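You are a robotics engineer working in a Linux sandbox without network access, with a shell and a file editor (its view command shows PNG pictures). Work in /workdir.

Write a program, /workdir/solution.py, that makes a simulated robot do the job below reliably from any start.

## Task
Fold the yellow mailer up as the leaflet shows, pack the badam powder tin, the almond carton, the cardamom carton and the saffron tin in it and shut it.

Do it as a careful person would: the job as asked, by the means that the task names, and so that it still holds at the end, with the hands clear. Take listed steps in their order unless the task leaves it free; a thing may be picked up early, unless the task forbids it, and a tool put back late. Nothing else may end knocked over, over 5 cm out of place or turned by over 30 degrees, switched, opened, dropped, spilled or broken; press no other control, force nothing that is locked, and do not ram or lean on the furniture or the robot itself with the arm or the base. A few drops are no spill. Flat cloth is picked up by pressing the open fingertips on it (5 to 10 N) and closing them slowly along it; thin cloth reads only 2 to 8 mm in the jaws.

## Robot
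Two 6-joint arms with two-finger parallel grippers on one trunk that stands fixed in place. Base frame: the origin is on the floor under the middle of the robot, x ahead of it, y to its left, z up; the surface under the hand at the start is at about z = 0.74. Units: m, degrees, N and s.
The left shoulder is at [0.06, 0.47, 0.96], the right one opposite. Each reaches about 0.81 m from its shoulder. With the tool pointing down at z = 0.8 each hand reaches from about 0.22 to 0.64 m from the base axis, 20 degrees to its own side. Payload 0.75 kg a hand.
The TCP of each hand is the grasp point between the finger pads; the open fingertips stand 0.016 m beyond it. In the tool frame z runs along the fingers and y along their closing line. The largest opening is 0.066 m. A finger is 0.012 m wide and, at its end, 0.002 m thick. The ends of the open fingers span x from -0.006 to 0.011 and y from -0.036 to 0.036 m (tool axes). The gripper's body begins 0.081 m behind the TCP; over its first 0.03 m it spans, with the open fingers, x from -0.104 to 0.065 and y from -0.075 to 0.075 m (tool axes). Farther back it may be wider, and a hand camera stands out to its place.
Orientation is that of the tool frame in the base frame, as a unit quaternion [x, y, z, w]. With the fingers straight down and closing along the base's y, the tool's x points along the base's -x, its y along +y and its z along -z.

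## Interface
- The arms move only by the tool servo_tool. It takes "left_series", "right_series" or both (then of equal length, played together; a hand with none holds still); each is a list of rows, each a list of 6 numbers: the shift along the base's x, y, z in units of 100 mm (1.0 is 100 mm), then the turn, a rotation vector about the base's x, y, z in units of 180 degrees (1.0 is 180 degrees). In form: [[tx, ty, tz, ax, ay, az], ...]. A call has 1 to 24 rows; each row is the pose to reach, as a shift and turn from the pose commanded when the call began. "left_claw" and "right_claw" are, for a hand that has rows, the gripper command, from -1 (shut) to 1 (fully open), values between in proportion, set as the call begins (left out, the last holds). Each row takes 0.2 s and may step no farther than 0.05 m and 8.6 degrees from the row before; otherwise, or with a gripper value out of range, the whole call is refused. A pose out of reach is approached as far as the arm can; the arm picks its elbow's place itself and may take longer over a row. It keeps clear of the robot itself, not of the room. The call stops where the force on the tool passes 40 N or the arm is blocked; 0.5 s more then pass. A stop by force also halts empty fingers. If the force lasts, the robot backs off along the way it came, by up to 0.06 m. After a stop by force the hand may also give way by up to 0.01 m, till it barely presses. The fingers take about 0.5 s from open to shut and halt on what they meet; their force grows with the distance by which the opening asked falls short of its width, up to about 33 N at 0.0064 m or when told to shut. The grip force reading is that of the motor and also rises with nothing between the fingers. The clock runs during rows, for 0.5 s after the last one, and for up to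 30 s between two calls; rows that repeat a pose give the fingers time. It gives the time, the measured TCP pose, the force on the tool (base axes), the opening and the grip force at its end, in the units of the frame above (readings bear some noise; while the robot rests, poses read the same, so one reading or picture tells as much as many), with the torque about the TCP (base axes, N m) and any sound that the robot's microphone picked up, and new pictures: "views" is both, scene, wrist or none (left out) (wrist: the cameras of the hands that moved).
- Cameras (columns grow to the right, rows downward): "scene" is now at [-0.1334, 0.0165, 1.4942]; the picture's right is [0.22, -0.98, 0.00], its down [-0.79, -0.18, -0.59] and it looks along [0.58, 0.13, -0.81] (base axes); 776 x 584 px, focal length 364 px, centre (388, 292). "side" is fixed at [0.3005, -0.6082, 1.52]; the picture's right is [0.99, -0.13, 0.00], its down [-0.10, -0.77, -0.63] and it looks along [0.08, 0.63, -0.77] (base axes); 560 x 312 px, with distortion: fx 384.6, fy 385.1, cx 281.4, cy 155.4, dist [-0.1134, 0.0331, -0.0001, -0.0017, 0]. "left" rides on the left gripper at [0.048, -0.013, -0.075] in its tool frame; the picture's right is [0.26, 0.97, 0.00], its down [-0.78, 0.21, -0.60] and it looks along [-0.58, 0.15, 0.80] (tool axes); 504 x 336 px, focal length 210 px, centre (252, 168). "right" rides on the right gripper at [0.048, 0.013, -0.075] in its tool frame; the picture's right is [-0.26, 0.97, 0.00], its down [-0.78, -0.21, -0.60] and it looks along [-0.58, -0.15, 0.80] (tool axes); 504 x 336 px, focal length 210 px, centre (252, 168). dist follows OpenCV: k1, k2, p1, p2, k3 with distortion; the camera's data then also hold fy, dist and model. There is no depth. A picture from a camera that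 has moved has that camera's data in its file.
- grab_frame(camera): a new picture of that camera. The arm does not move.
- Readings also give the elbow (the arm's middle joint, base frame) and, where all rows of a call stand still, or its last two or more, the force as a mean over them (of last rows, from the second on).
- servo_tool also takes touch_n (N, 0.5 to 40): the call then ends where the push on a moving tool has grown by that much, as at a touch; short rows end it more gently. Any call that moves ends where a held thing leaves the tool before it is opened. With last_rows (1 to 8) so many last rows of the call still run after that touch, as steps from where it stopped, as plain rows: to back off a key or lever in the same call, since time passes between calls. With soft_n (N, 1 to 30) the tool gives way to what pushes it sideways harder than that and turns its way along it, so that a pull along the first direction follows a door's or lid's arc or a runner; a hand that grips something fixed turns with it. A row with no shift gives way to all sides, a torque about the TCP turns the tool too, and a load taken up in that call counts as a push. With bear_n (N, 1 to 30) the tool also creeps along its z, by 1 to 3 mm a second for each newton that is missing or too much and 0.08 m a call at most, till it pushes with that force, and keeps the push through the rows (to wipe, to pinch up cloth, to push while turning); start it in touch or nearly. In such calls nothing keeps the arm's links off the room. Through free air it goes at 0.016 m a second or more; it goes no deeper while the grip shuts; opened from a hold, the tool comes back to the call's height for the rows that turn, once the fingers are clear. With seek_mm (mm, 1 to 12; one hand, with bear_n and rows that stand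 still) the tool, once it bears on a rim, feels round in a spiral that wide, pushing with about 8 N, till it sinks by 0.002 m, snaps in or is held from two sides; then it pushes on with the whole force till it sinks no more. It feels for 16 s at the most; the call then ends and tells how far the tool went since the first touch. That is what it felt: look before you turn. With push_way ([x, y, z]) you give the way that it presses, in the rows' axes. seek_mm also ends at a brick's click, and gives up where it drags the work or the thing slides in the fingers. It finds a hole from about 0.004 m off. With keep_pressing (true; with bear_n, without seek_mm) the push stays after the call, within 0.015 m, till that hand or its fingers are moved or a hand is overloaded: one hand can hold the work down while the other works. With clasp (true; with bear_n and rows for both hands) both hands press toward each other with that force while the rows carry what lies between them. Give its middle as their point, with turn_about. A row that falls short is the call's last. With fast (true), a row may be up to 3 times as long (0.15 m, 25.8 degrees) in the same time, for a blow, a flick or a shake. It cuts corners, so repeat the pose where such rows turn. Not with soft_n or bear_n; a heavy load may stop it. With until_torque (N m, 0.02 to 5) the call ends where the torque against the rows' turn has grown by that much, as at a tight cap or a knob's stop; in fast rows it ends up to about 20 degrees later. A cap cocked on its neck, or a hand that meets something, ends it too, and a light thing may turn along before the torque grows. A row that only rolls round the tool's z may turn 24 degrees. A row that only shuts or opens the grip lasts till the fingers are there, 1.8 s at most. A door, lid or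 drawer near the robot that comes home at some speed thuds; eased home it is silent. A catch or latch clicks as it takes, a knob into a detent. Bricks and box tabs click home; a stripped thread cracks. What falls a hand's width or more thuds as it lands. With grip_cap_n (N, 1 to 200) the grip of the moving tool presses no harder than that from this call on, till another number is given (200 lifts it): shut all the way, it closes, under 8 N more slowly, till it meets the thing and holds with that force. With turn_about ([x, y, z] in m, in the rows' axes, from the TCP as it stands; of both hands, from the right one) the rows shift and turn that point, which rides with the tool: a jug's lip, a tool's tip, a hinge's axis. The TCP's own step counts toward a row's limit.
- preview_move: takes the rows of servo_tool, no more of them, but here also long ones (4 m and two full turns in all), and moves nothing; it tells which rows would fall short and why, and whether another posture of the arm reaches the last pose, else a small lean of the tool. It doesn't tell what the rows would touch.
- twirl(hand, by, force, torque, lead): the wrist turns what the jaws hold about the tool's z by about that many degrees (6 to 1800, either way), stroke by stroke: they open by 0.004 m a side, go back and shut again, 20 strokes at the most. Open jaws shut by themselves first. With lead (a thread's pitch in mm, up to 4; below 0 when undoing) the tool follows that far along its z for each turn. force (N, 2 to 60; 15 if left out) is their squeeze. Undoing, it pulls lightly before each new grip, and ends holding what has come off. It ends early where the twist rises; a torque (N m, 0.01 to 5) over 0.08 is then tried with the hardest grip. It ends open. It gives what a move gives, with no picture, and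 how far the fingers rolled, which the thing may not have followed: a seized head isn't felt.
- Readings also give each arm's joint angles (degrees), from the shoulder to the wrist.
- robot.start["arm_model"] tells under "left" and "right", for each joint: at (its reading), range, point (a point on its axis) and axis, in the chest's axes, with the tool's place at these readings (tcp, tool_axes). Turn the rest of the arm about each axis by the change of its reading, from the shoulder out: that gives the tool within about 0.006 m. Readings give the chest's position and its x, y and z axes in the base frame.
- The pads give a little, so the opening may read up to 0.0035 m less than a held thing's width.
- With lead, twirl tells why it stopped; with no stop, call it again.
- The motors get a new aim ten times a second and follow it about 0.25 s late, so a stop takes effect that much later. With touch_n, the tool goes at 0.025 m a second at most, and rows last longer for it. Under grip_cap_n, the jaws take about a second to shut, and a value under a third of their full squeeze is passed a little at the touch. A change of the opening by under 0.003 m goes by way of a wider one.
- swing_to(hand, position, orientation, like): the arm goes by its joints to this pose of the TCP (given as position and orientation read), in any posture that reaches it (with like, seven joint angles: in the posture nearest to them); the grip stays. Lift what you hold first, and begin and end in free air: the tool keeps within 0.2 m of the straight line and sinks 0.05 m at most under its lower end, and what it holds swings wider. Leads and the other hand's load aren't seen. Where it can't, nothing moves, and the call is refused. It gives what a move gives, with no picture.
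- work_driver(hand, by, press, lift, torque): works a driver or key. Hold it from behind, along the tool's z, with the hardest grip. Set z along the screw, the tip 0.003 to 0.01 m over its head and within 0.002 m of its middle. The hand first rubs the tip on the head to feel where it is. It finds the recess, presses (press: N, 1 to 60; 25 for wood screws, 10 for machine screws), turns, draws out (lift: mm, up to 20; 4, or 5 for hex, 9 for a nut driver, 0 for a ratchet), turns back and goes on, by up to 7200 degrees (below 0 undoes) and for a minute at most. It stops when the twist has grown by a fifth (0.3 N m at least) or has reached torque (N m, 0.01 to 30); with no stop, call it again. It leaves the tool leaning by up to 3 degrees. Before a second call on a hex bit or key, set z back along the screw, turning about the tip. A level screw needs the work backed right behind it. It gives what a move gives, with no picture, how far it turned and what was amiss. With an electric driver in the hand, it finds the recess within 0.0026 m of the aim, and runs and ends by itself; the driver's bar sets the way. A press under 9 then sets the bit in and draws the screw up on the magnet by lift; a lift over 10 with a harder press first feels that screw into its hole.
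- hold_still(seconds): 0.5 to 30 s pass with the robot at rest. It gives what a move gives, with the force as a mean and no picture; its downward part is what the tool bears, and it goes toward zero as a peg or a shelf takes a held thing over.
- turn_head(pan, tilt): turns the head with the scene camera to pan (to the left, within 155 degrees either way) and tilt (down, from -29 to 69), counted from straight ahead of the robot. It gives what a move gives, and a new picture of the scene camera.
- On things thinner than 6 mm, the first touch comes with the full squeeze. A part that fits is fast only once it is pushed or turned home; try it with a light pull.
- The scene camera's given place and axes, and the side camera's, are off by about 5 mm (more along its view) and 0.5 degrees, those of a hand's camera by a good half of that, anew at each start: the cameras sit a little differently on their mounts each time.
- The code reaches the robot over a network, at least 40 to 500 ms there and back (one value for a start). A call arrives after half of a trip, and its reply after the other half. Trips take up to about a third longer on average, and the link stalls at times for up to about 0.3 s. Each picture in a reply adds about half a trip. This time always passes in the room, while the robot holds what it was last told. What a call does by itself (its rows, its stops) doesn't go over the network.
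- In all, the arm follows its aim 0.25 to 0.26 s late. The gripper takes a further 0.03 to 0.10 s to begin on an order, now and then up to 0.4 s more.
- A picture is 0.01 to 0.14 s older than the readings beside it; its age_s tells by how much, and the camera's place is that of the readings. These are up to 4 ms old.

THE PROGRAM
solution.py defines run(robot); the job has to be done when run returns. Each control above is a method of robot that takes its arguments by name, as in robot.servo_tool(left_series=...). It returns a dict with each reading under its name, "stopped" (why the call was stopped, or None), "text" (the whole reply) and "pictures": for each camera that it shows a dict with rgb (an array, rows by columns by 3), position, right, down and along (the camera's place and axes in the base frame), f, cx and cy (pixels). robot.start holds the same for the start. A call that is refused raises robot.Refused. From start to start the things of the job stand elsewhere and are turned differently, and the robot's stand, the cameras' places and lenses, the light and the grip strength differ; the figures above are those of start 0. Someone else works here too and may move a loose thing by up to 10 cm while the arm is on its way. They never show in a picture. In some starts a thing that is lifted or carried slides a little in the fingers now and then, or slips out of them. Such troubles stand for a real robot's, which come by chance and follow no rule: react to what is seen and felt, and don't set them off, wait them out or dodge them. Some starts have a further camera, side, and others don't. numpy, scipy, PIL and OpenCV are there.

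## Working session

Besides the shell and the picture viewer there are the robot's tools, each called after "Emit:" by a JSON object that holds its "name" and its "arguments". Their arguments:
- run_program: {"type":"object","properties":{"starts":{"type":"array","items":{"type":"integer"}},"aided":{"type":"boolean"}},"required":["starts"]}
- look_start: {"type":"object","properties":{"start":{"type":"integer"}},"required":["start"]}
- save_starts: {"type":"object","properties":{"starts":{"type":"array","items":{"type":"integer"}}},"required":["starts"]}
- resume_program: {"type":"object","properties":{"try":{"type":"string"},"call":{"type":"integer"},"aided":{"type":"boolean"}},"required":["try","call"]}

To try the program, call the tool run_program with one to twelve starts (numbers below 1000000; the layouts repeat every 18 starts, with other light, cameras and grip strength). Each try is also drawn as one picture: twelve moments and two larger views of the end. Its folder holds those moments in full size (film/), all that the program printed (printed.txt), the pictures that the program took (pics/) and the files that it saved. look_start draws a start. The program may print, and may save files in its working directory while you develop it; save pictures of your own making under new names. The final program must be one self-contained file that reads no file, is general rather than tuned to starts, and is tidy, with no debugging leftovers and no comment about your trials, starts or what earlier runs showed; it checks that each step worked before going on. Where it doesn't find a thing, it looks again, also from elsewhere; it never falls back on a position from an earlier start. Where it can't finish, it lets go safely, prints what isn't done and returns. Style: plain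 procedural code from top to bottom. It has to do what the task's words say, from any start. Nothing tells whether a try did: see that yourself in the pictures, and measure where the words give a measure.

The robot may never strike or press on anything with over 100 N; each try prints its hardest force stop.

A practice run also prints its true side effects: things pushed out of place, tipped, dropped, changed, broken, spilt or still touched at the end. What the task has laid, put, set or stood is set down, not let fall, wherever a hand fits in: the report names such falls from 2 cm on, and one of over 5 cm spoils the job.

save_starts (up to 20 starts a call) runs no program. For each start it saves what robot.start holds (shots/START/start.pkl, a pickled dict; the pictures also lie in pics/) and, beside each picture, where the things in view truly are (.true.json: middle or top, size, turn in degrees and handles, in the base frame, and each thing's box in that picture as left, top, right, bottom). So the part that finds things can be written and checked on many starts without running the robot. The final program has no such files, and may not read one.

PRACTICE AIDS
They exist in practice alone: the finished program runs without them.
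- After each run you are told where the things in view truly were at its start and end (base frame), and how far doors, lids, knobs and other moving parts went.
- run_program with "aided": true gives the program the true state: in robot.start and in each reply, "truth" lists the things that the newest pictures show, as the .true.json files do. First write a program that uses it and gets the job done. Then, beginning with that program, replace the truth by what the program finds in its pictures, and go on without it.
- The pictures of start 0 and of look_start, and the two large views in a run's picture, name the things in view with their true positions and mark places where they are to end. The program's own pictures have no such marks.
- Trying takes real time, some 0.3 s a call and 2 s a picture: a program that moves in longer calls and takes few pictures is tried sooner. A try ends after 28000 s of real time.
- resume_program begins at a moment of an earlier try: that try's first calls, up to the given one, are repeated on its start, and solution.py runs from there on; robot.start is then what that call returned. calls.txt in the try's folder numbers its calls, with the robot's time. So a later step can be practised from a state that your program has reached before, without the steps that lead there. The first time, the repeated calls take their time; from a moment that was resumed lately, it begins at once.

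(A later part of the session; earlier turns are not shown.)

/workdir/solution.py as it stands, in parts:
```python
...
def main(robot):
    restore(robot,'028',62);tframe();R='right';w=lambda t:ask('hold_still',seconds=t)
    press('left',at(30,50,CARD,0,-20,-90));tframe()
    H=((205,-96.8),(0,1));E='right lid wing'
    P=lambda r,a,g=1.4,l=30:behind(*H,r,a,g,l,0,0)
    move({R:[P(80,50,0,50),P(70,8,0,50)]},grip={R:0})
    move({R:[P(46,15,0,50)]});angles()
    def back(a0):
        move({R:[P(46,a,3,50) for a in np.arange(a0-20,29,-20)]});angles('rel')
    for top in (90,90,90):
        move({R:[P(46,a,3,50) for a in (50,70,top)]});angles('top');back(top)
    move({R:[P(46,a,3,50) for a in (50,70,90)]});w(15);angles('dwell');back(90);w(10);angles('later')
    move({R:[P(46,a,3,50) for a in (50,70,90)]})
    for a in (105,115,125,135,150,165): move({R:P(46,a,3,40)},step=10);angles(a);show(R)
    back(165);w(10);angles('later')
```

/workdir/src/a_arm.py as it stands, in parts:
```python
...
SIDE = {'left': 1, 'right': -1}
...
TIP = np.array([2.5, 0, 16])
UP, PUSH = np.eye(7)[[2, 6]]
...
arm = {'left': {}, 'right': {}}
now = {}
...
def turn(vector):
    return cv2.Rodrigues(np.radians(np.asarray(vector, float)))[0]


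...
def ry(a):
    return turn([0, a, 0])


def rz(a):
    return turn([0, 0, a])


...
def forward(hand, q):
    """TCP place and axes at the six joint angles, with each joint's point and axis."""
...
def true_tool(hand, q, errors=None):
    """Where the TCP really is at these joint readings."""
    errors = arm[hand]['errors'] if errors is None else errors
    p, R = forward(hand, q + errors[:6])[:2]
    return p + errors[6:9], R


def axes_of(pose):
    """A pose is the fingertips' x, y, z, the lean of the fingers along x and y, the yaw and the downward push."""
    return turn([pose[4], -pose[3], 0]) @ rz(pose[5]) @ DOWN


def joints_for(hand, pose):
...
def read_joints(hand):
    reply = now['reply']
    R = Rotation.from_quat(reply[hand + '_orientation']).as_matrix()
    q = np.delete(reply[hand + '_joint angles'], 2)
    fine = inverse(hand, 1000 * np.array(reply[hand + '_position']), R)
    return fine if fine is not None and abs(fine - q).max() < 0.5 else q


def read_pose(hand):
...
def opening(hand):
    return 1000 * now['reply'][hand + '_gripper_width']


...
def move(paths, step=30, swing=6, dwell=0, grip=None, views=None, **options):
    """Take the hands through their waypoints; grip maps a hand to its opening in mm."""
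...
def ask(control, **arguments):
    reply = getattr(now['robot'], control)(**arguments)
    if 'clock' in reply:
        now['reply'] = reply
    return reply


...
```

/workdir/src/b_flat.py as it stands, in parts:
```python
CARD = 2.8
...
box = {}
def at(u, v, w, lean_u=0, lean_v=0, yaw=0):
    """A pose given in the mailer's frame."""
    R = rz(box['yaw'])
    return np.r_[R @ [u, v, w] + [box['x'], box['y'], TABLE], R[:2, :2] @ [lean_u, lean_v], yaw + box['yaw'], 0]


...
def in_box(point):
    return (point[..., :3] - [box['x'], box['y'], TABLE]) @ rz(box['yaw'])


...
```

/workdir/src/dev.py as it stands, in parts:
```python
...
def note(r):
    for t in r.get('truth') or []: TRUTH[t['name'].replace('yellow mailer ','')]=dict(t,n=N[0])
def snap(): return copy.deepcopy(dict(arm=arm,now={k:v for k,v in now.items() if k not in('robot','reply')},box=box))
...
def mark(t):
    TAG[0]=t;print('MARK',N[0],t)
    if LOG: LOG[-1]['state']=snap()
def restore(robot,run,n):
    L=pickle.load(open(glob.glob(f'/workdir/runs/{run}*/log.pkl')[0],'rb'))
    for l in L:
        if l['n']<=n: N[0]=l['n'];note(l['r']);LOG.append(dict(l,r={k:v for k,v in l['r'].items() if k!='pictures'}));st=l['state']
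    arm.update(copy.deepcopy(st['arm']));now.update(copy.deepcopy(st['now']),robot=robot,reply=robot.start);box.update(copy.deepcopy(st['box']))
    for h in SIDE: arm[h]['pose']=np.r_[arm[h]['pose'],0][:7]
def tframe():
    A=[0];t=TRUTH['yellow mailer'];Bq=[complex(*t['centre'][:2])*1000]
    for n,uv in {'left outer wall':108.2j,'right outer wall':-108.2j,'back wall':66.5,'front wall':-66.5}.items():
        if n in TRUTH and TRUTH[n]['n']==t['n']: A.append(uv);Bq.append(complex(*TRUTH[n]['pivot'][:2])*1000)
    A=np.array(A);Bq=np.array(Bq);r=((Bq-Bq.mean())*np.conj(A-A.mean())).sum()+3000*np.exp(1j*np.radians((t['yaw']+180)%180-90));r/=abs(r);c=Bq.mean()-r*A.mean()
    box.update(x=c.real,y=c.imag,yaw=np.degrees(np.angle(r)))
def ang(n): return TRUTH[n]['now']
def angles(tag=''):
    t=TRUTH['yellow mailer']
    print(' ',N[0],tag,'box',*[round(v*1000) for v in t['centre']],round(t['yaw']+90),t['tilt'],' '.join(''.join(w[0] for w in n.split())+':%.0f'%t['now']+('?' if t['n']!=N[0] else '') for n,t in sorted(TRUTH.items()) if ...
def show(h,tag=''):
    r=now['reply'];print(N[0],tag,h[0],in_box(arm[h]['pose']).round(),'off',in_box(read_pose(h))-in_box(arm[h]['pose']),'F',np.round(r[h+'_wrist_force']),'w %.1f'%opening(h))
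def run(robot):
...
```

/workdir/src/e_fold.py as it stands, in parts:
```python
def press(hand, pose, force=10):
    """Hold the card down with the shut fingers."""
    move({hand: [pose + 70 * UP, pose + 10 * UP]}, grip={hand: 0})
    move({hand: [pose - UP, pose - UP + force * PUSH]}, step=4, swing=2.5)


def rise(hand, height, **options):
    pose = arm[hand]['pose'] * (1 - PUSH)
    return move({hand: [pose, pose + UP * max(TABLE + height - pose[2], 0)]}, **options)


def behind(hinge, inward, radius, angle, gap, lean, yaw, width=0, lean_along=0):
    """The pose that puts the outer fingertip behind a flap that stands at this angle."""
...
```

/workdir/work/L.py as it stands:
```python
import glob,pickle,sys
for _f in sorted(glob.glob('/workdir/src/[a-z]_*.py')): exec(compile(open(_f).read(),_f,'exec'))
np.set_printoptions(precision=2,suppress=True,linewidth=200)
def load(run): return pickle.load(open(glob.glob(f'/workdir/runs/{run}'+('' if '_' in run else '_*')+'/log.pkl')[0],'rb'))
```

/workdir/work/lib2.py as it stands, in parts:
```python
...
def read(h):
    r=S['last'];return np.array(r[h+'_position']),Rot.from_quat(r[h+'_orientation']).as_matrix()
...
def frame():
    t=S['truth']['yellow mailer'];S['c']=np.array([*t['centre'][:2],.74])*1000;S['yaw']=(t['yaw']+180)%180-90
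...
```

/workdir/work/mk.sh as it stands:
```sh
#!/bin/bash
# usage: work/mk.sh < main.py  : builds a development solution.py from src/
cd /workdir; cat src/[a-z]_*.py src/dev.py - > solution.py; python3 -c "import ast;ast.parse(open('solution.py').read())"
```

```bash
cd /workdir
cat > work/t.py <<'E'
exec(open('/workdir/work/L.py').read())
import sys
def tr(l): return {t['name'].replace('yellow mailer ',''):t for t in l['r'].get('truth',[])}
for run,lo,hi,E,Ln in (('028',14,46,'lid wing',53.2),('028',48,56,'back ear',61.4),('027',18,52,'lid wing',53.2),('027',54,92,'back ear',61.4)):
  print(run,E)
  for l in load(run):
    if not lo<=l['n']<=hi: continue
    arm.update(l['state']['arm']);box.update(l['state']['box']);now['reply']=l['r'];T=tr(l);s=''
    for h in (SIDE if run=='028' else ['right']):
        if h+' '+E not in T: continue
        p,R=true_tool(h,read_joints(h));w=opening(h)
        tips=[p+R@(TIP+[0,k*w/2,0]) for k in (-1,1)];t=min(tips,key=lambda t:t[2])
        f=T[h+' '+E];a=np.radians(f['now']);pv=np.array(f['pivot'])*1000
        d=(t-pv)@rz(box['yaw']);d[2]=t[2]-(741.4 if pv[2]<742.5 else pv[2]);o=d[1]*SIDE[h]
        s+=' | %s a%5.1f u%5.1f r%5.1f n%5.1f z%5.1f w%3.0f gf%4.1f F%s'%(h[0],f['now'],d[0],o*np.cos(a)+d[2]*np.sin(a)-Ln,-o*np.sin(a)+d[2]*np.cos(a),t[2]-740,w,l['r'][h+'_gripper_force'],np.round(l['r'][h+'_wrist_force']).astype(int))
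    if t[2]<775: print(l['n'],s)
E
python3 work/t.py
```

```text
028 lid wing
14  | l a  0.0 u 15.5 r  0.1 n  0.8 z  2.2 w 66 gf 0.1 F[-19  17   3] | r a -0.0 u 14.6 r -0.5 n -1.0 z  0.4 w 66 gf 0.6 F[-20 -14   4]
15  | l a -0.0 u 15.9 r  0.2 n  0.4 z  1.8 w 43 gf 3.5 F[2 7 2] | r a -0.0 u 14.6 r -0.8 n -0.8 z  0.6 w 47 gf 3.9 F[ -8 -12   5]
16  | l a -0.1 u 14.9 r -0.2 n  0.8 z  2.1 w 40 gf 4.6 F[11  2 -8] | r a  2.0 u 14.7 r -0.7 n -0.6 z  4.3 w 44 gf 4.7 F[15 -2 -7]
17  | l a -0.1 u 15.6 r -0.3 n -0.4 z  6.5 w 40 gf 4.4 F[ 1  7 -9] | r a  2.3 u 14.6 r -0.5 n -1.0 z 10.1 w 44 gf 4.4 F[ 7 -4 -8]
18  | l a  0.3 u 15.3 r  0.1 n  1.3 z 15.6 w 41 gf 4.2 F[ 1  9 -8] | r a  2.5 u 14.3 r -0.5 n -0.7 z 15.6 w 44 gf 4.5 F[ -4 -12  -8]
19  | l a -0.4 u  7.3 r-31.0 n 36.5 z 37.7 w 25 gf 0.0 F[10 -7 -3] | r a  1.8 u  7.0 r-29.4 n 32.5 z 34.7 w 29 gf 0.2 F[-5 -3 -7]
21  | l a -0.4 u  6.9 r  3.6 n 28.8 z 29.8 w 66 gf 0.0 F[ 22 -17  -4] | r a  1.8 u  7.9 r  1.3 n 28.5 z 31.6 w 65 gf 0.1 F[22 12 -4]
23  | l a -0.4 u 14.7 r  6.6 n 10.4 z 11.4 w 66 gf 0.1 F[ 1 -2  4] | r a  1.8 u 14.6 r  6.1 n  7.9 z 11.2 w 65 gf 0.0 F[6 4 5]
24  | l a  0.0 u 15.5 r -0.5 n  0.7 z  2.1 w 66 gf 0.1 F[-20  17   4] | r a  1.5 u 14.8 r -0.4 n -2.2 z  0.6 w 66 gf 1.0 F[-19 -14   5]
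25  | l a  0.2 u 17.0 r -0.1 n  0.7 z  2.3 w 50 gf 2.5 F[-16  17   3] | r a  1.5 u 14.3 r -0.8 n -2.3 z  0.5 w 66 gf 2.7 F[-15 -12   5]
26  | l a  3.5 u 16.8 r -0.4 n  2.7 z  7.3 w 44 gf 2.2 F[ 26 -14  -6] | r a  5.0 u 14.1 r -1.1 n -2.3 z  3.7 w 66 gf 2.7 F[10  1 -8]
27  | l a  6.0 u 15.6 r -0.4 n  2.0 z 11.5 w 44 gf 2.4 F[ 8 -1 -7] | r a  9.5 u 14.3 r -1.3 n -2.5 z 11.1 w 66 gf 2.8 F[19  4 -7]
28  | l a  0.4 u 12.0 r-29.9 n 27.3 z 28.9 w 19 gf 0.1 F[ 5 -4 -4] | r a  3.8 u  9.0 r-18.1 n 21.0 z 24.7 w 41 gf 0.1 F[-3 -1 -6]
29  | l a  0.4 u 12.7 r  7.2 n 10.9 z 12.7 w 65 gf 0.1 F[ 24 -17  -6] | r a  3.8 u  8.1 r  7.9 n 10.5 z 15.9 w 66 gf 0.0 F[22 12 -5]
31  | l a  0.4 u 16.9 r  4.8 n  9.9 z 11.7 w 65 gf 0.0 F[ 3 -2  6] | r a  3.8 u 12.2 r  6.4 n  2.2 z  7.6 w 66 gf 0.0 F[-13  -7   4]
32  | l a  0.1 u 15.7 r -0.4 n  0.2 z  1.7 w 66 gf 1.2 F[-22  17   4] | r a  3.7 u 15.2 r -0.6 n -4.5 z  0.3 w 66 gf 1.1 F[-22 -14   2]
33  | l a -0.0 u 17.4 r -0.5 n -0.8 z  0.6 w 34 gf 5.0 F[-2 11  5] | r a  4.0 u 15.7 r -1.2 n -4.6 z  0.4 w 37 gf 4.8 F[-10 -14   3]
34  | l a  1.7 u 16.3 r -0.8 n -0.7 z  2.3 w 32 gf 5.1 F[ 9  3 -7] | r a 11.6 u 15.6 r -1.6 n -4.5 z  7.4 w 33 gf 5.2 F[11 -4 -6]
35  | l a 13.8 u 16.3 r -0.6 n  0.2 z 14.1 w 27 gf 5.5 F[13  1 -6] | r a 24.2 u 15.7 r -2.2 n -3.9 z 18.7 w 29 gf 5.3 F[  1 -11  -3]
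36  | l a  4.0 u 16.1 r-47.0 n 27.4 z 29.1 w 26 gf 0.6 F[ 25 -17  -5] | r a 12.3 u  7.8 r -5.0 n 17.1 z 28.3 w 19 gf 0.0 F[10  5 -5]
38  | l a  4.0 u 14.9 r-12.4 n 17.5 z 21.7 w 66 gf 0.0 F[ 24 -16  -5] | r a 12.3 u  7.5 r 27.6 n  3.5 z 22.1 w 66 gf 0.0 F[23 12 -4]
40  | l a  4.0 u 15.8 r  5.0 n  6.1 z 11.5 w 66 gf 0.1 F[ 2 -1  4] | r a 12.3 u 11.3 r  4.7 n -8.2 z  5.7 w 66 gf 0.0 F[-22 -12   3]
41  | l a  3.9 u 15.7 r -0.8 n -2.8 z  2.2 w 66 gf 0.1 F[-19  15   4] | r a 12.3 u 15.7 r -6.0 n-11.2 z  0.5 w 66 gf 0.3 F[-26 -16   3]
42  | l a  3.9 u 15.7 r -1.6 n -3.2 z  1.7 w 38 gf 3.8 F[-5 10  3] | r a 22.0 u 17.1 r-12.3 n-15.7 z  2.1 w 30 gf 5.2 F[ -8 -12   3]
43  | l a 11.7 u 14.9 r -1.2 n -3.3 z  8.7 w 23 gf 0.8 F[12 -5 -8] | r a 64.1 u 17.3 r-32.2 n -4.2 z 18.4 w 20 gf 1.3 F[19  7 -4]
44  | l a 12.4 u 14.7 r -1.2 n -2.6 z 13.7 w 20 gf 1.4 F[ 0  2 -9] | r a 67.8 u 17.6 r-34.6 n -2.8 z 20.1 w 19 gf 0.8 F[22 10 -6]
45  | l a  5.9 u 15.8 r 17.7 n -0.1 z  8.6 w 66 gf 0.0 F[ 21 -15  -6] | r a 32.5 u 11.3 r -4.8 n-20.3 z 10.3 w 66 gf 0.0 F[28 15 -6]
028 back ear
48  | l a -0.0 u -6.1 r  0.0 n -0.9 z  0.5 w 66 gf 0.0 F[-11  14   5] | r a  0.4 u -7.2 r -0.7 n -1.7 z  0.2 w 66 gf 0.1 F[-15 -14   6]
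49  | l a -0.0 u -5.6 r  0.3 n -1.1 z  0.3 w 60 gf 4.1 F[-2  8  6] | r a  0.3 u -6.7 r  0.0 n -1.5 z  0.2 w 56 gf 3.9 F[ -9 -14   8]
50  | l a  0.4 u -6.2 r  0.3 n -0.8 z  1.0 w 59 gf 3.8 F[ 10  -1 -10] | r a  3.4 u -7.2 r -0.2 n -1.5 z  3.6 w 53 gf 4.4 F[ 8 -4 -7]
51  | l a  7.4 u -6.1 r  0.0 n -0.9 z  8.4 w 59 gf 4.9 F[ 6  1 -8] | r a 10.7 u -7.2 r -0.5 n -1.6 z 11.1 w 53 gf 3.8 F[ 5 -6 -6]
52  | l a 19.1 u -6.1 r -0.3 n -0.6 z 20.9 w 56 gf 3.3 F[ 1  6 -6] | r a 21.6 u -7.6 r -0.1 n -1.5 z 22.6 w 46 gf 3.9 F[ -2 -11  -4]
55  | l a  8.3 u-13.8 r  0.2 n 22.1 z 32.1 w 66 gf 0.0 F[ 11 -11  -5] | r a 11.1 u-11.3 r  9.6 n 18.3 z 33.1 w 66 gf 0.0 F[15  9 -5]
027 lid wing
18  | r a -0.0 u  9.9 r -0.3 n -1.5 z -0.1 w 66 gf 0.1 F[-23 -14   4]
19  | r a -0.0 u  9.8 r -0.9 n -1.5 z -0.1 w 62 gf 2.3 F[-9 -8  5]
20  | r a  2.1 u 10.2 r -0.3 n -1.4 z  1.9 w 62 gf 1.1 F[ 7  2 -7]
21  | r a  0.9 u  9.4 r-13.3 n 12.1 z 14.2 w 47 gf 0.1 F[13  7 -5]
22  | r a  0.9 u  9.0 r-23.8 n 20.3 z 22.1 w 26 gf 0.1 F[-4 -2 -7]
23  | r a  0.9 u  9.5 r  7.3 n 13.0 z 15.3 w 66 gf 0.0 F[22 12 -4]
25  | r a  0.9 u 11.1 r  5.2 n  7.2 z  9.5 w 66 gf 0.0 F[5 3 4]
26  | r a  0.8 u 11.4 r -0.7 n -2.1 z  0.0 w 66 gf 0.0 F[-22 -16   5]
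27  | r a  0.8 u 11.2 r -0.4 n -2.3 z -0.2 w 63 gf 2.7 F[-10  -9   6]
28  | r a  3.9 u 10.8 r -0.0 n -2.5 z  4.1 w 63 gf 1.2 F[20 10 -7]
29  | r a  5.2 u 11.4 r -0.8 n -2.0 z  8.7 w 62 gf 1.2 F[ 7  1 -9]
30  | r a  7.6 u 10.4 r  0.2 n -1.9 z 17.2 w 62 gf 1.3 F[-3 -4 -8]
31  | r a  0.3 u  9.0 r-16.7 n 31.3 z 32.9 w 47 gf 0.0 F[-2 -1 -5]
36  | r a  0.3 u  9.8 r  4.7 n  8.2 z  9.9 w 66 gf 0.1 F[7 3 4]
37  | r a  0.1 u  9.8 r -0.0 n -1.4 z  0.1 w 66 gf 0.1 F[-24 -18   3]
38  | r a  0.1 u  9.6 r -0.4 n -1.4 z  0.1 w 62 gf 1.8 F[-16 -12   3]
39  | r a  3.2 u 10.1 r -0.1 n -1.1 z  3.3 w 59 gf 1.1 F[12  5 -8]
40  | r a  0.6 u  9.1 r-10.0 n 13.3 z 15.2 w 49 gf 0.2 F[16 10 -5]
41  | r a  0.6 u  8.2 r-24.1 n 23.4 z 25.1 w 25 gf 0.1 F[11  7 -4]
42  | r a  0.6 u  7.9 r  8.0 n 14.2 z 16.3 w 65 gf 0.0 F[22 13 -4]
44  | r a  0.6 u 10.6 r  5.1 n  7.0 z  9.0 w 65 gf 0.0 F[3 1 4]
45  | r a -0.0 u 10.8 r  0.1 n -1.1 z  0.3 w 66 gf 0.7 F[-24 -16   4]
46  | r a  0.0 u 10.7 r -0.9 n -1.2 z  0.2 w 48 gf 2.2 F[-12 -11   2]
47  | r a  5.4 u 11.3 r -0.9 n -2.0 z  6.0 w 48 gf 1.5 F[27 10 -5]
48  | r a  6.4 u 10.9 r -0.9 n -0.7 z 10.2 w 48 gf 2.2 F[ 0 -5 -8]
49  | r a  0.5 u  7.5 r-18.9 n 20.6 z 22.3 w 29 gf 0.1 F[-1 -1 -8]
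50  | r a  0.5 u  7.4 r-28.6 n 31.1 z 32.7 w 20 gf 0.1 F[-4 -3 -7]
51  | r a  0.5 u  7.5 r  8.6 n 21.2 z 23.1 w 66 gf 0.0 F[22 14 -5]
027 back ear
54  | r a  0.0 u-10.5 r  0.8 n -1.4 z  0.0 w 66 gf 0.1 F[-12 -13   7]
55  | r a -0.0 u-10.3 r  0.0 n -1.5 z -0.1 w 64 gf 2.8 F[ -9 -11   6]
56  | r a  1.8 u -9.7 r -0.1 n -1.9 z  1.4 w 64 gf 2.8 F[ 7  1 -8]
57  | r a  8.6 u -9.8 r -0.4 n -1.5 z  9.0 w 64 gf 2.5 F[ 6  0 -6]
58  | r a -0.0 u-11.9 r-16.3 n 23.9 z 25.3 w 47 gf 0.1 F[-2 -2 -7]
60  | r a  0.0 u-11.1 r  3.1 n 24.6 z 26.0 w 66 gf 0.1 F[13 10 -6]
62  | r a  0.0 u-11.5 r  4.9 n  6.2 z  7.6 w 66 gf 0.1 F[1 1 4]
63  | r a -0.0 u-10.3 r  0.1 n -1.4 z -0.0 w 66 gf 0.0 F[-13 -14   6]
64  | r a -0.0 u-10.7 r -0.6 n -1.4 z  0.0 w 64 gf 3.6 F[ -9 -12   8]
65  | r a  1.8 u-10.7 r  0.3 n -1.6 z  1.7 w 64 gf 2.4 F[ 4 -1 -8]
66  | r a  9.1 u-10.4 r  0.0 n -1.7 z  9.5 w 64 gf 1.9 F[ 4  0 -7]
67  | r a  0.0 u-12.8 r-10.9 n 21.1 z 22.5 w 54 gf 0.0 F[-3 -3 -7]
68  | r a  0.0 u-12.2 r-26.3 n 33.5 z 34.9 w 33 gf 0.0 F[-3 -2 -6]
70  | r a  0.0 u-10.3 r  1.3 n 31.8 z 33.2 w 66 gf 0.2 F[14 10 -5]
72  | r a  0.0 u -9.1 r  5.7 n  8.3 z  9.7 w 66 gf 0.1 F[4 4 4]
73  | r a -0.0 u-10.2 r  0.3 n -1.5 z -0.1 w 66 gf 0.0 F[-13 -12   5]
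74  | r a -0.0 u-10.6 r -0.2 n -1.8 z -0.4 w 64 gf 3.1 F[ -8 -10   7]
75  | r a  2.5 u-10.1 r -0.6 n -1.5 z  2.5 w 64 gf 2.2 F[ 7  2 -8]
76  | r a  9.7 u-10.1 r  0.5 n -1.9 z 10.0 w 64 gf 1.8 F[ 3 -2 -8]
77  | r a  0.1 u-13.2 r-12.8 n 21.3 z 22.8 w 51 gf 0.1 F[-3 -2 -6]
80  | r a  0.1 u-12.8 r -0.1 n 32.3 z 33.8 w 66 gf 0.0 F[13 11 -4]
82  | r a  0.1 u-10.5 r  4.9 n  7.8 z  9.3 w 66 gf 0.0 F[4 3 4]
83  | r a  0.1 u-10.7 r -0.0 n -1.7 z -0.2 w 66 gf 0.8 F[-12 -11   4]
84  | r a  0.1 u-11.2 r -0.0 n -1.5 z  0.0 w 63 gf 2.5 F[-10 -12   6]
85  | r a  1.9 u-11.6 r  0.1 n -1.7 z  1.7 w 63 gf 2.6 F[-1 -4 -8]
86  | r a  9.4 u-10.6 r -0.3 n -1.4 z 10.0 w 59 gf 2.9 F[ 0 -4 -7]
87  | r a 18.5 u-10.4 r -0.8 n -1.2 z 19.5 w 58 gf 2.2 F[-2 -8 -7]
```

```bash
cd /workdir
cat > src/c_card.py <<'E'
def panel_table():
    """Each panel's parent, a point of its crease, the way it extends from there, and its outline on the flat blank."""
    def both_halves(half):
        return half + [(u, -v) for u, v in half[::-1]]

    ear = [(70, 104.8), (70, 166.2), (111, 166.2), (124, 142.5), (126.7, 104.8)]
    panels = {
        'base': (None, (0, 0), (1, 0), both_halves([(-66.5, 108.2), (66.5, 108.2)])),
        'front wall': ('base', (-66.5, 0), (-1, 0), both_halves([(-119, 4), (-129, 11), (-129, 104.8), (-66.5, 104.8)])),
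        'back wall': ('base', (66.5, 0), (1, 0), both_halves([(66.5, 104.8), (129.1, 104.8)])),
        'lid': ('back wall', (129.1, 0), (1, 0), both_halves([(129.1, 96.8), (259.1, 96.8)])),
        'tuck flap': ('lid', (259.1, 0), (1, 0), both_halves([(259.1, 92), (295, 92), (305, 89.2), (312.2, 82), (315, 72)]))}
    for side, s in SIDE.items():
        for name, parent, outline in (
                ('front ear', 'front wall', [(-u, v) for u, v in ear[::-1]]),
                ('back ear', 'back wall', ear),
                ('lid wing', 'lid', [(132, 96.8), (133.3, 105), (141, 117.7), (160, 134.3), (186, 150), (233.5, 150), (252, 96.8)]),
                ('outer wall', 'base', [(-66.5, 108.2), (-66.5, 171.3), (66.5, 171.3), (66.5, 108.2)]),
                ('wall top', side + ' outer wall', [(-62.8, 171.3), (-62.8, 178.1), (62.8, 178.1), (62.8, 171.3)]),
                ('inner wall', side + ' wall top', [(-62.8, 178.1), (-60, 239.3), (60, 239.3), (62.8, 178.1)])):
            panels[f'{side} {name}'] = (parent, (0, s * outline[0][1]), (0, s), [(u, s * v) for u, v in outline[::s]])
    return panels


PANELS = panel_table()
fold = dict.fromkeys(PANELS, 0.0)


def panel_frame(name, angles):
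    """The turn and shift that take a panel from the flat blank to its folded place, in the mailer's frame."""
    parent, crease, outward = PANELS[name][:3]
    if parent is None:
        return np.eye(3), np.zeros(3)
    R, t = panel_frame(parent, angles)
    hinge = np.r_[crease, CARD / 2]
    bent = R @ turn(angles.get(name, 0) * np.array([outward[1], -outward[0], 0]))
    return bent, t + (R - bent) @ hinge


def spot(name, point, angles):
    R, t = panel_frame(name, angles)
    return point @ R.T + t


E
cat > work/chk.py <<'E'
# offline clearance checker; exec after L.py
def _boxpts(x,y,d,s=4):
    g=[np.linspace(a,b,max(int(abs(b-a)/s),1)+1) for a,b in (x,y,d)]
    P=np.stack(np.meshgrid(*g,indexing='ij'),-1);m=np.ones(P.shape[:3],bool);m[1:-1,1:-1,1:-1]=False
    return P[m]*[1,1,-1]+[0,0,16]
def grip_parts(hand,pose,w):
    s=SIDE[hand];F=[]
    for d in np.r_[0:20:1.5,20:92:4]:
        e=min(d,68)
        for y in (w/2+e*.07,w/2+2+e*.424):
            F+=[(2.5+x,k*y,16-d) for x in np.linspace(-1,1,5+int(e/6))*(5+e*.384) for k in(1,-1)]
    P=dict(finger=np.array(F),rail=_boxpts((-25,25),(-78,78),(91,124)),cam=_boxpts((40,67),(-13*s-22,-13*s+22),(81,112)),brk=_boxpts((-107,-25),(-21,21),(104,149)),wrist=_boxpts((-30,30),(-35,35),(124,240),8))
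    R=axes_of(pose);p=pose[:3]-R@TIP
    P={k:v@R.T+p for k,v in P.items()}
    q=joints_for(hand,pose)
    if q is not None:
        pts=forward(hand,q)[2];L=np.linspace(pts[2],pts[3],30)
        P['fore']=np.vstack([L+22*np.array(o) for o in np.r_[np.eye(3),-np.eye(3)]])
    return P,q
def panel_dist(name,pts,angles):
    R,t=panel_frame(name,angles);L=(in_box(pts)-t)@R;poly=np.array(PANELS[name][3],float)
    a=poly;b=np.roll(poly,-1,0);e=b-a;d=L[:,None,:2]-a
    k=np.clip((d*e).sum(2)/(e*e).sum(1),0,1);dist=np.linalg.norm(d-k[...,None]*e,axis=2).min(1)
    y=L[:,1:2];cross=((a[:,1]>y)!=(b[:,1]>y))&(L[:,:1]<a[:,0]+(y-a[:,1])*e[:,0]/(e[:,1]+1e-12))
    dist[cross.sum(1)%2==1]=0
    return (np.hypot(dist,L[:,2]-1.4)-1.4).min()
def check(tag,hands,angles,lim=14):
    out=[];G={}
    for h,(pose,w) in hands.items():
        G[h],q=grip_parts(h,pose,w)
        if q is None: out.append(h[0]+':UNREACH')
        else:
            r=np.linalg.norm(forward(h,q)[2][3]-[60,470*SIDE[h],960])
            if r>575 or max(abs(q[3]),abs(q[5]))>160 or not 18<q[4]<115: out.append('%s:r%.0f q%s'%(h[0],r,q[3:].round()))
        for k,P in G[h].items():
            D={''.join(x[0] for x in n.split()) if ' ' in n else n:panel_dist(n,P,angles) for n in PANELS if k=='finger' or abs(spot(n,np.r_[np.mean(PANELS[n][3],0),0],angles)[2])>2}
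            D['table']=P[:,2].min()-740;D['plate']=np.hypot(np.maximum(P[:,0]-170,0),np.maximum(P[:,2]-833,0)).min()-10
            out+=['%s.%s-%s:%.0f'%(h[0],k,n,d) for n,d in D.items() if d<(lim if k!='finger' else 3)]
    if len(G)==2:
        from scipy.spatial import cKDTree
        d=min((cKDTree(A).query(B)[0].min(),a,b) for a,A in G['left'].items() for b,B in G['right'].items())
        if d[0]<35: out.append('HANDS %.0f %s %s'%d)
    print(tag,' '.join(out))
for h in SIDE: arm[h].update(errors=np.zeros(15))
box.update(x=385,y=0,yaw=0)
E
work/mk.sh <<'E'
def main(robot):
    restore(robot,'017',12);tframe();R='right';w=lambda t:ask('hold_still',seconds=t)
    H=at(20,10,CARD,0,-15,-90)
    move({'left':[H+70*UP,H+10*UP]},grip={'left':66});move({'left':[H-UP,H-UP+14*PUSH]},step=4,swing=2.5);tframe()
    def P(v,a,h=0,u=200):
        tip=spot('lid',np.array([u,-v,h]),{'back wall':a});b=np.radians(14)
        mid=tip+ry(-a)@[0,34*np.cos(b),34*np.sin(b)]
        return at(*mid,a,14,-a*14/114.6)
    for cap,step,top in ((3,1,9),(4,1,9),(4,1.5,9),(3,1.5,9),(4,2,9),(4,.7,30)):
        tframe();move({R:[P(157,0,45),P(157,0,8)]},grip={R:66},grip_cap_n=200)
        move({R:[P(157,0,-1.5),P(149,0,-1.5)]},step=4)
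        move({R:P(149,0,-1.5)},dwell=3,grip={R:20},grip_cap_n=cap);print(cap,step,'w %.0f'%opening(R),end=' | ')
        for a in [1.2]+list(np.linspace(0,top,1+top//4)[1:]):
            move({R:P(149,a)},step=step if a>2 else .6);print('%.0f'%a,'bw',ang('back wall'),'wing',ang('right lid wing'),'w%.0f'%opening(R),end=' | ')
            if opening(R)<26: break
        if top>20: w(3)
        move({R:[P(160,a*.6)]},grip={R:66},grip_cap_n=200);angles()
    mark('lid up')
E
```

```text
(no output)
```

Emit:
{"name": "resume_program", "arguments": {"try": "017_start1", "call": 12, "aided": true}}

```text
start 1: the program ran to its end; ended at 71 s after 12 calls; force stops 1, the hardest at 40 N; side effects: gift box is still touched; gift box right dust is still touched; picture: runs/030_start1/film.png
truly, at the start (base frame, m): yellow mailer middle [0.33, -0.029, 0.741], turned -90.0 degrees; badam powder tin middle [0.447, 0.238, 0.753], turned -17.0 degrees; yellow mailer inside top [0.334, -0.029, 0.743], turned -90.0 degrees; almond carton middle [0.295, 0.334, 0.75], turned -36.0 degrees; cardamom carton middle [0.445, -0.321, 0.749], turned 63.0 degrees; saffron tin middle [0.508, -0.227, 0.748], turned -90.0 degrees; yellow mailer left inner wall middle [0.331, 0.18, 0.741], turned to 0.0 degrees (shut 90.0, open 0.0); yellow mailer left wall top middle [0.331, 0.146, 0.741], turned to 0.0 degrees (shut 90.0, open 0.0); yellow mailer left outer wall middle [0.331, 0.111, 0.741], turned to 0.0 degrees (shut 90.0, open 0.0); yellow mailer left back ear middle [0.428, 0.105, 0.741], turned to 0.0 degrees (shut 90.0, open 0.0); yellow mailer right outer wall middle [0.33, -0.169, 0.741], turned to 0.0 degrees (shut 90.0, open 0.0); yellow mailer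 right wall top middle [0.33, -0.204, 0.741], turned to 0.0 degrees (shut 90.0, open 0.0); yellow mailer left front ear middle [0.234, 0.106, 0.741], turned to -0.0 degrees (shut 90.0, open 0.0); yellow mailer right front ear middle [0.233, -0.164, 0.741], turned to -0.0 degrees (shut 90.0, open 0.0); yellow mailer left lid wing middle [0.527, 0.091, 0.741], turned to 0.0 degrees (shut 90.0, open 0.0); yellow mailer right inner wall middle [0.33, -0.238, 0.741], turned to 0.0 degrees (shut 90.0, open 0.0)
truly, at the end (base frame, m): yellow mailer middle [0.332, -0.029, 0.741], turned -89.0 degrees; badam powder tin middle [0.447, 0.238, 0.753], turned -17.0 degrees; yellow mailer inside top [0.336, -0.029, 0.743], turned -89.0 degrees; almond carton middle [0.295, 0.334, 0.75], turned -36.0 degrees; cardamom carton middle [0.445, -0.321, 0.749], turned 63.0 degrees; saffron tin middle [0.508, -0.227, 0.748], turned -90.0 degrees; yellow mailer right lid wing middle [0.53, -0.145, 0.742], turned to 0.7 degrees (shut 90.0, open 0.0); yellow mailer back wall middle [0.43, -0.027, 0.742], turned to 0.2 degrees (shut 90.0, open 0.0); yellow mailer right back ear middle [0.431, -0.162, 0.742], turned to 0.1 degrees (shut 90.0, open 0.0); yellow mailer front wall middle [0.234, -0.032, 0.742], turned to 0.1 degrees (shut 90.0, open 0.0); yellow mailer left outer wall middle [0.328, 0.111, 0.742], turned to 0.5 degrees (shut 90.0, open 0.0); yellow mailer lid middle [0.526, -0.025, 0.742], turned to -0.0 degrees (shut 90.0, open 0.0); yellow mailer left back ear middle [0.425, 0.108, 0.741], turned to 0.0 degrees (shut 90.0, open 0.0); yellow mailer right outer wall middle [0.335, -0.169, 0.741], turned to 0.1 degrees (shut 90.0, open 0.0); yellow mailer tuck flap middle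 [0.619, -0.023, 0.742], turned to -0.0 degrees (shut 90.0, open 0.0); yellow mailer left wall top middle [0.328, 0.146, 0.742], turned to -0.0 degrees (shut 90.0, open 0.0)
truly, parts that move: yellow mailer left inner wall turns from 90 (shut) to 0 (open) degrees: 0 at the start, 0 to 0 on the way, 0 at the end; yellow mailer left wall top turns from 90 (shut) to 0 (open) degrees: 0 at the start, 0 to 0 on the way, -0 at the end; yellow mailer left outer wall turns from 90 (shut) to 0 (open) degrees: 0 at the start, 0 to 0.5 on the way, 0.5 at the end; yellow mailer left back ear turns from 90 (shut) to 0 (open) degrees: 0 at the start, 0 to 0 on the way, 0 at the end; yellow mailer right outer wall turns from 90 (shut) to 0 (open) degrees: 0 at the start, 0 to 0.1 on the way, 0.1 at the end; yellow mailer right wall top turns from 90 (shut) to 0 (open) degrees: 0 at the start, 0 to 0 on the way, -0 at the end; yellow mailer left front ear turns from 90 (shut) to 0 (open) degrees: -0 at the start, -0 to -0 on the way, -0 at the end; yellow mailer right front ear turns from 90 (shut) to 0 (open) degrees: -0 at the start, -0 to -0 on the way, 0 at the end
3 1 w 61 | 1 bw 0.0 wing 2.7 w55 | 4 bw 0.0 wing 0.7 w54 | 9 bw 0.0 wing 0.6 w20 |   21  box 331 -29 741 0 0 
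24 STOP stopped in row 1 (left hand): the force on the tool passed its limit at 40 N (the readings
ERR stopped in row 1 (left hand): the force on the tool passed its limit at 40 N (the readings are from after the stop); the commanded pose is now the measured one
```

```bash
cd /workdir && cat > work/lg.py <<'E'
exec(open('/workdir/work/L.py').read())
run,lo,hi=sys.argv[1],int(sys.argv[2]),int(sys.argv[3]);hands=[h for h in SIDE if len(sys.argv)<5 or h[0] in sys.argv[4]]
np.set_printoptions(precision=1)
for l in load(run):
    if not lo<=l['n']<=hi or 'clock' not in l['r']: continue
    arm.update(l['state']['arm']);box.update(l['state']['box']);now['reply']=r=l['r']
    s='%d t%.0f'%(l['n'],r['clock'])
    for h in hands: s+=' |%s %s off%s F%s w%.0f'%(h[0],in_box(arm[h]['pose']).round().astype(int),in_box(read_pose(h))-in_box(arm[h]['pose']),np.round(r[h+'_wrist_force']).astype(int),opening(h))
    s+=' | '+' '.join(''.join(w[0] for w in t['name'].split()[2:])+':%.0f'%t['now'] for t in sorted(r.get('truth') or [],key=lambda t:t['name']) if abs(t.get('now',0))>1.9)
    print(' '.join(s.replace('[ ','[').split()))
E
python3 work/lg.py 030 13 24; tail -3 runs/030_start1/calls.txt | cut -c1-600
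```

```text
13 t42 |l [20 10 13] off[0.1 -1.1 1.7] F[0 0 4] w66 |r [ 0 -150 100] off[1.6 1.1 -1. ] F[-7 -4 1] w0 |
14 t45 |l [20 10 2] off[-0.5 -0.7 1.7] F[-5 9 30] w66 |r [ 0 -150 100] off[1.9 1.3 -0.9] F[-6 -5 1] w0 |
15 t47 |l [20 10 2] off[-0.4 -0.8 1.8] F[-4 9 32] w66 |r [200 -124 16] off[-0.7 -1.1 -1.9] F[-16 -8 3] w66 |
16 t49 |l [20 10 2] off[-0.3 -0.8 1.7] F[-5 8 33] w66 |r [200 -116 7] off[3.7 -2. 1.2] F[-20 -13 5] w66 |
17 t55 |l [20 10 2] off[-0.1 -0.8 1.7] F[-2 7 32] w66 |r [200 -116 7] off[4.2 -3.9 0.6] F[-2 -4 7] w61 |
18 t57 |l [20 10 2] off[-0.2 -0.8 1.7] F[-2 4 33] w66 |r [200 -116 11] off[4.7 -6.8 -2.2] F[20 6 -7] w55 | rlw:3
19 t60 |l [20 10 2] off[-0.1 -0.8 1.7] F[0 2 32] w66 |r [199 -116 19] off[5. -5.5 -1.9] F[17 8 -5] w54 |
20 t62 |l [20 10 2] off[-0.1 -0.8 1.7] F[-1 4 32] w66 |r [197 -116 29] off[3. 1. 2.7] F[18 10 -5] w20 |
21 t64 |l [20 10 2] off[-0.1 -0.8 1.7] F[-1 5 32] w66 |r [199 -127 21] off[1.8 1. 1.2] F[-17 -9 2] w66 |
22 t65 |l [20 10 2] off[-0.1 -0.9 1.7] F[-1 4 32] w66 |r [200 -124 16] off[-1. -0.7 -2.1] F[-16 -9 4] w66 |
23 t67 |l [20 10 2] off[-0.1 -0.8 1.7] F[-1 5 32] w66 |r [200 -116 7] off[3.5 -2. 1.3] F[-22 -14 4] w66 |
24 t71 |l [20 10 2] off[0.9 -0.5 1.9] F[-2 2 13] w66 |r [200 -116 7] off[7.1 -7.9 -0.8] F[6 1 0] w45 |
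22 65.0 s servo_tool
23 66.8 s servo_tool
24 70.8 s servo_tool
```

```bash
cd /workdir && work/mk.sh <<'E'
def trick(hand,H,length,cap,E,push,lift):
    P=lambda r,h,l=4,w=66:behind(*H,r,0,1.4-h,l,0,w)
    tframe();move({hand: [P(length + 6,45), P(length + 6,8)]}, grip={hand: 66},grip_cap_n=200)
    move({hand: [P(length + 6,-1), P(length,-1),P(length,-1)+push*PUSH]}, step=4,swing=2.5)
    move({hand:P(length,-1)+push*PUSH},dwell=2,grip={hand:24},grip_cap_n=cap);w=opening(hand);r=length-(66-w)/2
    print(E,ang(E),cap,push,lift,'w %.0f'%w,end=' | ')
    move({hand:[P(r,-1,4,w),P(r,lift,4,w)]},step=.6,swing=2.5);print(ang(E),'w%.0f'%opening(hand),end=' | ')
    for l in (20,35,48):
        move({hand:P(r,lift+l/40,l,w)},swing=2.5);print(l,ang(E),'w%.0f F%.0f'%(opening(hand),np.linalg.norm(now['reply'][hand+'_wrist_force'])),end=' | ')
        if opening(hand)<26: break
    ok=ang(E)>10
    move({hand:[P(length+15,lift+2,l)]},grip={hand:66},grip_cap_n=200);rise(hand,70);angles();return ok
def main(robot):
    restore(robot,'020',16);tframe();R='right';w=lambda t:ask('hold_still',seconds=t)
    for E,H,Ln in (('right back ear',((90,-104.8),(0,1)),61.4),('right lid wing',((200,-96.8),(0,1)),53.2),('right front ear',((-90,-104.8),(0,1)),61.4)):
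      for cap,push,lift in ((4,0,3),(4,0,3),(6,3,3),(4,0,-1),(6,3,-1)):
        try:
          if trick(R,H,Ln,cap,E,push,lift): break
        except Failed as e:
          rise(R,70);rise('left',40);tframe();press('left',at(0,60,CARD,0,-15))
E
```

```text
(no output)
```

Emit:
{"name": "resume_program", "arguments": {"try": "020_start1", "call": 16, "aided": true}}

```text
start 1: the program ran to its end; ended at 200 s after 67 calls; force stops 0; side effects: gift box is still touched; picture: runs/031_start1/film.png
truly, at the start (base frame, m): yellow mailer middle [0.33, -0.029, 0.741], turned -90.0 degrees; badam powder tin middle [0.447, 0.238, 0.753], turned -17.0 degrees; yellow mailer inside top [0.334, -0.029, 0.743], turned -90.0 degrees; almond carton middle [0.295, 0.334, 0.75], turned -36.0 degrees; cardamom carton middle [0.445, -0.321, 0.749], turned 63.0 degrees; saffron tin middle [0.508, -0.227, 0.748], turned -90.0 degrees; yellow mailer left inner wall middle [0.331, 0.18, 0.741], turned to 0.0 degrees (shut 90.0, open 0.0); yellow mailer left wall top middle [0.331, 0.146, 0.741], turned to 0.0 degrees (shut 90.0, open 0.0); yellow mailer left outer wall middle [0.331, 0.111, 0.741], turned to 0.0 degrees (shut 90.0, open 0.0); yellow mailer left back ear middle [0.428, 0.105, 0.741], turned to 0.0 degrees (shut 90.0, open 0.0); yellow mailer right outer wall middle [0.33, -0.169, 0.741], turned to 0.0 degrees (shut 90.0, open 0.0); yellow mailer right wall top middle [0.33, -0.204, 0.741], turned to 0.0 degrees (shut 90.0, open 0.0); yellow mailer left front ear middle [0.234, 0.106, 0.741], turned to -0.0 degrees (shut 90.0, open 0.0); yellow mailer right front ear middle [0.233, -0.164, 0.741], turned to -0.0 degrees (shut 90.0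, open 0.0); yellow mailer left lid wing middle [0.527, 0.091, 0.741], turned to 0.0 degrees (shut 90.0, open 0.0); yellow mailer right inner wall middle [0.33, -0.238, 0.741], turned to 0.0 degrees (shut 90.0, open 0.0)
truly, at the end (base frame, m): yellow mailer middle [0.34, -0.027, 0.741], turned -84.0 degrees; badam powder tin middle [0.447, 0.238, 0.753], turned -17.0 degrees; yellow mailer inside top [0.344, -0.027, 0.743], turned -84.0 degrees; almond carton middle [0.295, 0.334, 0.75], turned -36.0 degrees; cardamom carton middle [0.445, -0.321, 0.749], turned 63.0 degrees; saffron tin middle [0.508, -0.227, 0.748], turned -90.0 degrees; yellow mailer left outer wall middle [0.325, 0.112, 0.742], turned to 0.1 degrees (shut 90.0, open 0.0); yellow mailer right front ear middle [0.258, -0.171, 0.746], turned to 8.2 degrees (shut 90.0, open 0.0); yellow mailer left wall top middle [0.321, 0.147, 0.742], turned to -0.0 degrees (shut 90.0, open 0.0); yellow mailer right wall top middle [0.359, -0.201, 0.742], turned to -0.1 degrees (shut 90.0, open 0.0); yellow mailer back wall middle [0.437, -0.016, 0.742], turned to 0.0 degrees (shut 90.0, open 0.0); yellow mailer left back ear middle [0.422, 0.117, 0.742], turned to 0.0 degrees (shut 90.0, open 0.0); yellow mailer right outer wall middle [0.355, -0.166, 0.742], turned to 0.1 degrees (shut 90.0, open 0.0); yellow mailer front wall middle [0.243, -0.037, 0.742], turned to 0.1 degrees (shut 90.0, open 0.0); yellow mailer right inner wall middle [0.362, -0.235, 0.742], turned to -0.0 degrees (shut 90.0, open 0.0); yellow mailer left front ear middle [0.229, 0.097, 0.742], turned to 0.0 degrees (shut 90.0, open 0.0)
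truly, parts that move: yellow mailer left inner wall turns from 90 (shut) to 0 (open) degrees: 0 at the start, 0 to 0 on the way, -0 at the end; yellow mailer left wall top turns from 90 (shut) to 0 (open) degrees: 0 at the start, 0 to 0 on the way, -0 at the end; yellow mailer left outer wall turns from 90 (shut) to 0 (open) degrees: 0 at the start, 0 to 0.1 on the way, 0.1 at the end; yellow mailer left back ear turns from 90 (shut) to 0 (open) degrees: 0 at the start, 0 to 0.1 on the way, 0 at the end; yellow mailer right outer wall turns from 90 (shut) to 0 (open) degrees: 0 at the start, 0 to 0.2 on the way, 0.1 at the end; yellow mailer right wall top turns from 90 (shut) to 0 (open) degrees: 0 at the start, -0.1 to 0 on the way, -0.1 at the end; yellow mailer left front ear turns from 90 (shut) to 0 (open) degrees: -0 at the start, -0 to -0 on the way, 0 at the end; yellow mailer right front ear turns from 90 (shut) to 0 (open) degrees: -0 at the start, -0 to 24.7 on the way, 8.2 at the end
right back ear -0.0 4 0 3 w 63 | 0.7 w61 | 20 3.0 w60 F15 | 35 4.1 w58 F7 | 48 5.3 w55 F5 |   25  box 331 -29 741 0 0 
right back ear 0.4 4 0 3 w 64 | 1.8 w57 | 20 5.5 w50 F11 | 35 16.6 w39 F8 | 48 24.1 w26 F4 |   34  box 332 -28 741 1 0 rbe:8
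right lid wing -0.0 4 0 3 w 48 | 4.5 w38 | 20 0.9 w28 F24 | 35 0.9 w23 F21 |   42  box 335 -27 741 3 0 rbe:8
right lid wing -0.0 4 0 3 w 49 | 4.9 w40 | 20 5.8 w32 F23 | 35 0.6 w24 F22 |   50  box 337 -26 741 5 0 rbe:8
right lid wing -0.0 6 3 3 w 52 | 5.3 w42 | 20 0.9 w26 F23 |   57  box 339 -26 741 6 0 rbe:8
right front ear -0.0 4 0 3 w 60 | 0.4 w59 | 20 0.7 w59 F13 | 35 1.5 w56 F6 | 48 3.1 w53 F6 |   74  box 340 -27 741 6 0 rbe:8?
right front ear 0.9 4 0 3 w 63 | 1.6 w63 | 20 2.2 w59 F11 | 35 15.2 w44 F5 | 48 24.7 w24 F5 |   83  box 340 -27 741 6 0 rbe:8? rfe:8
```

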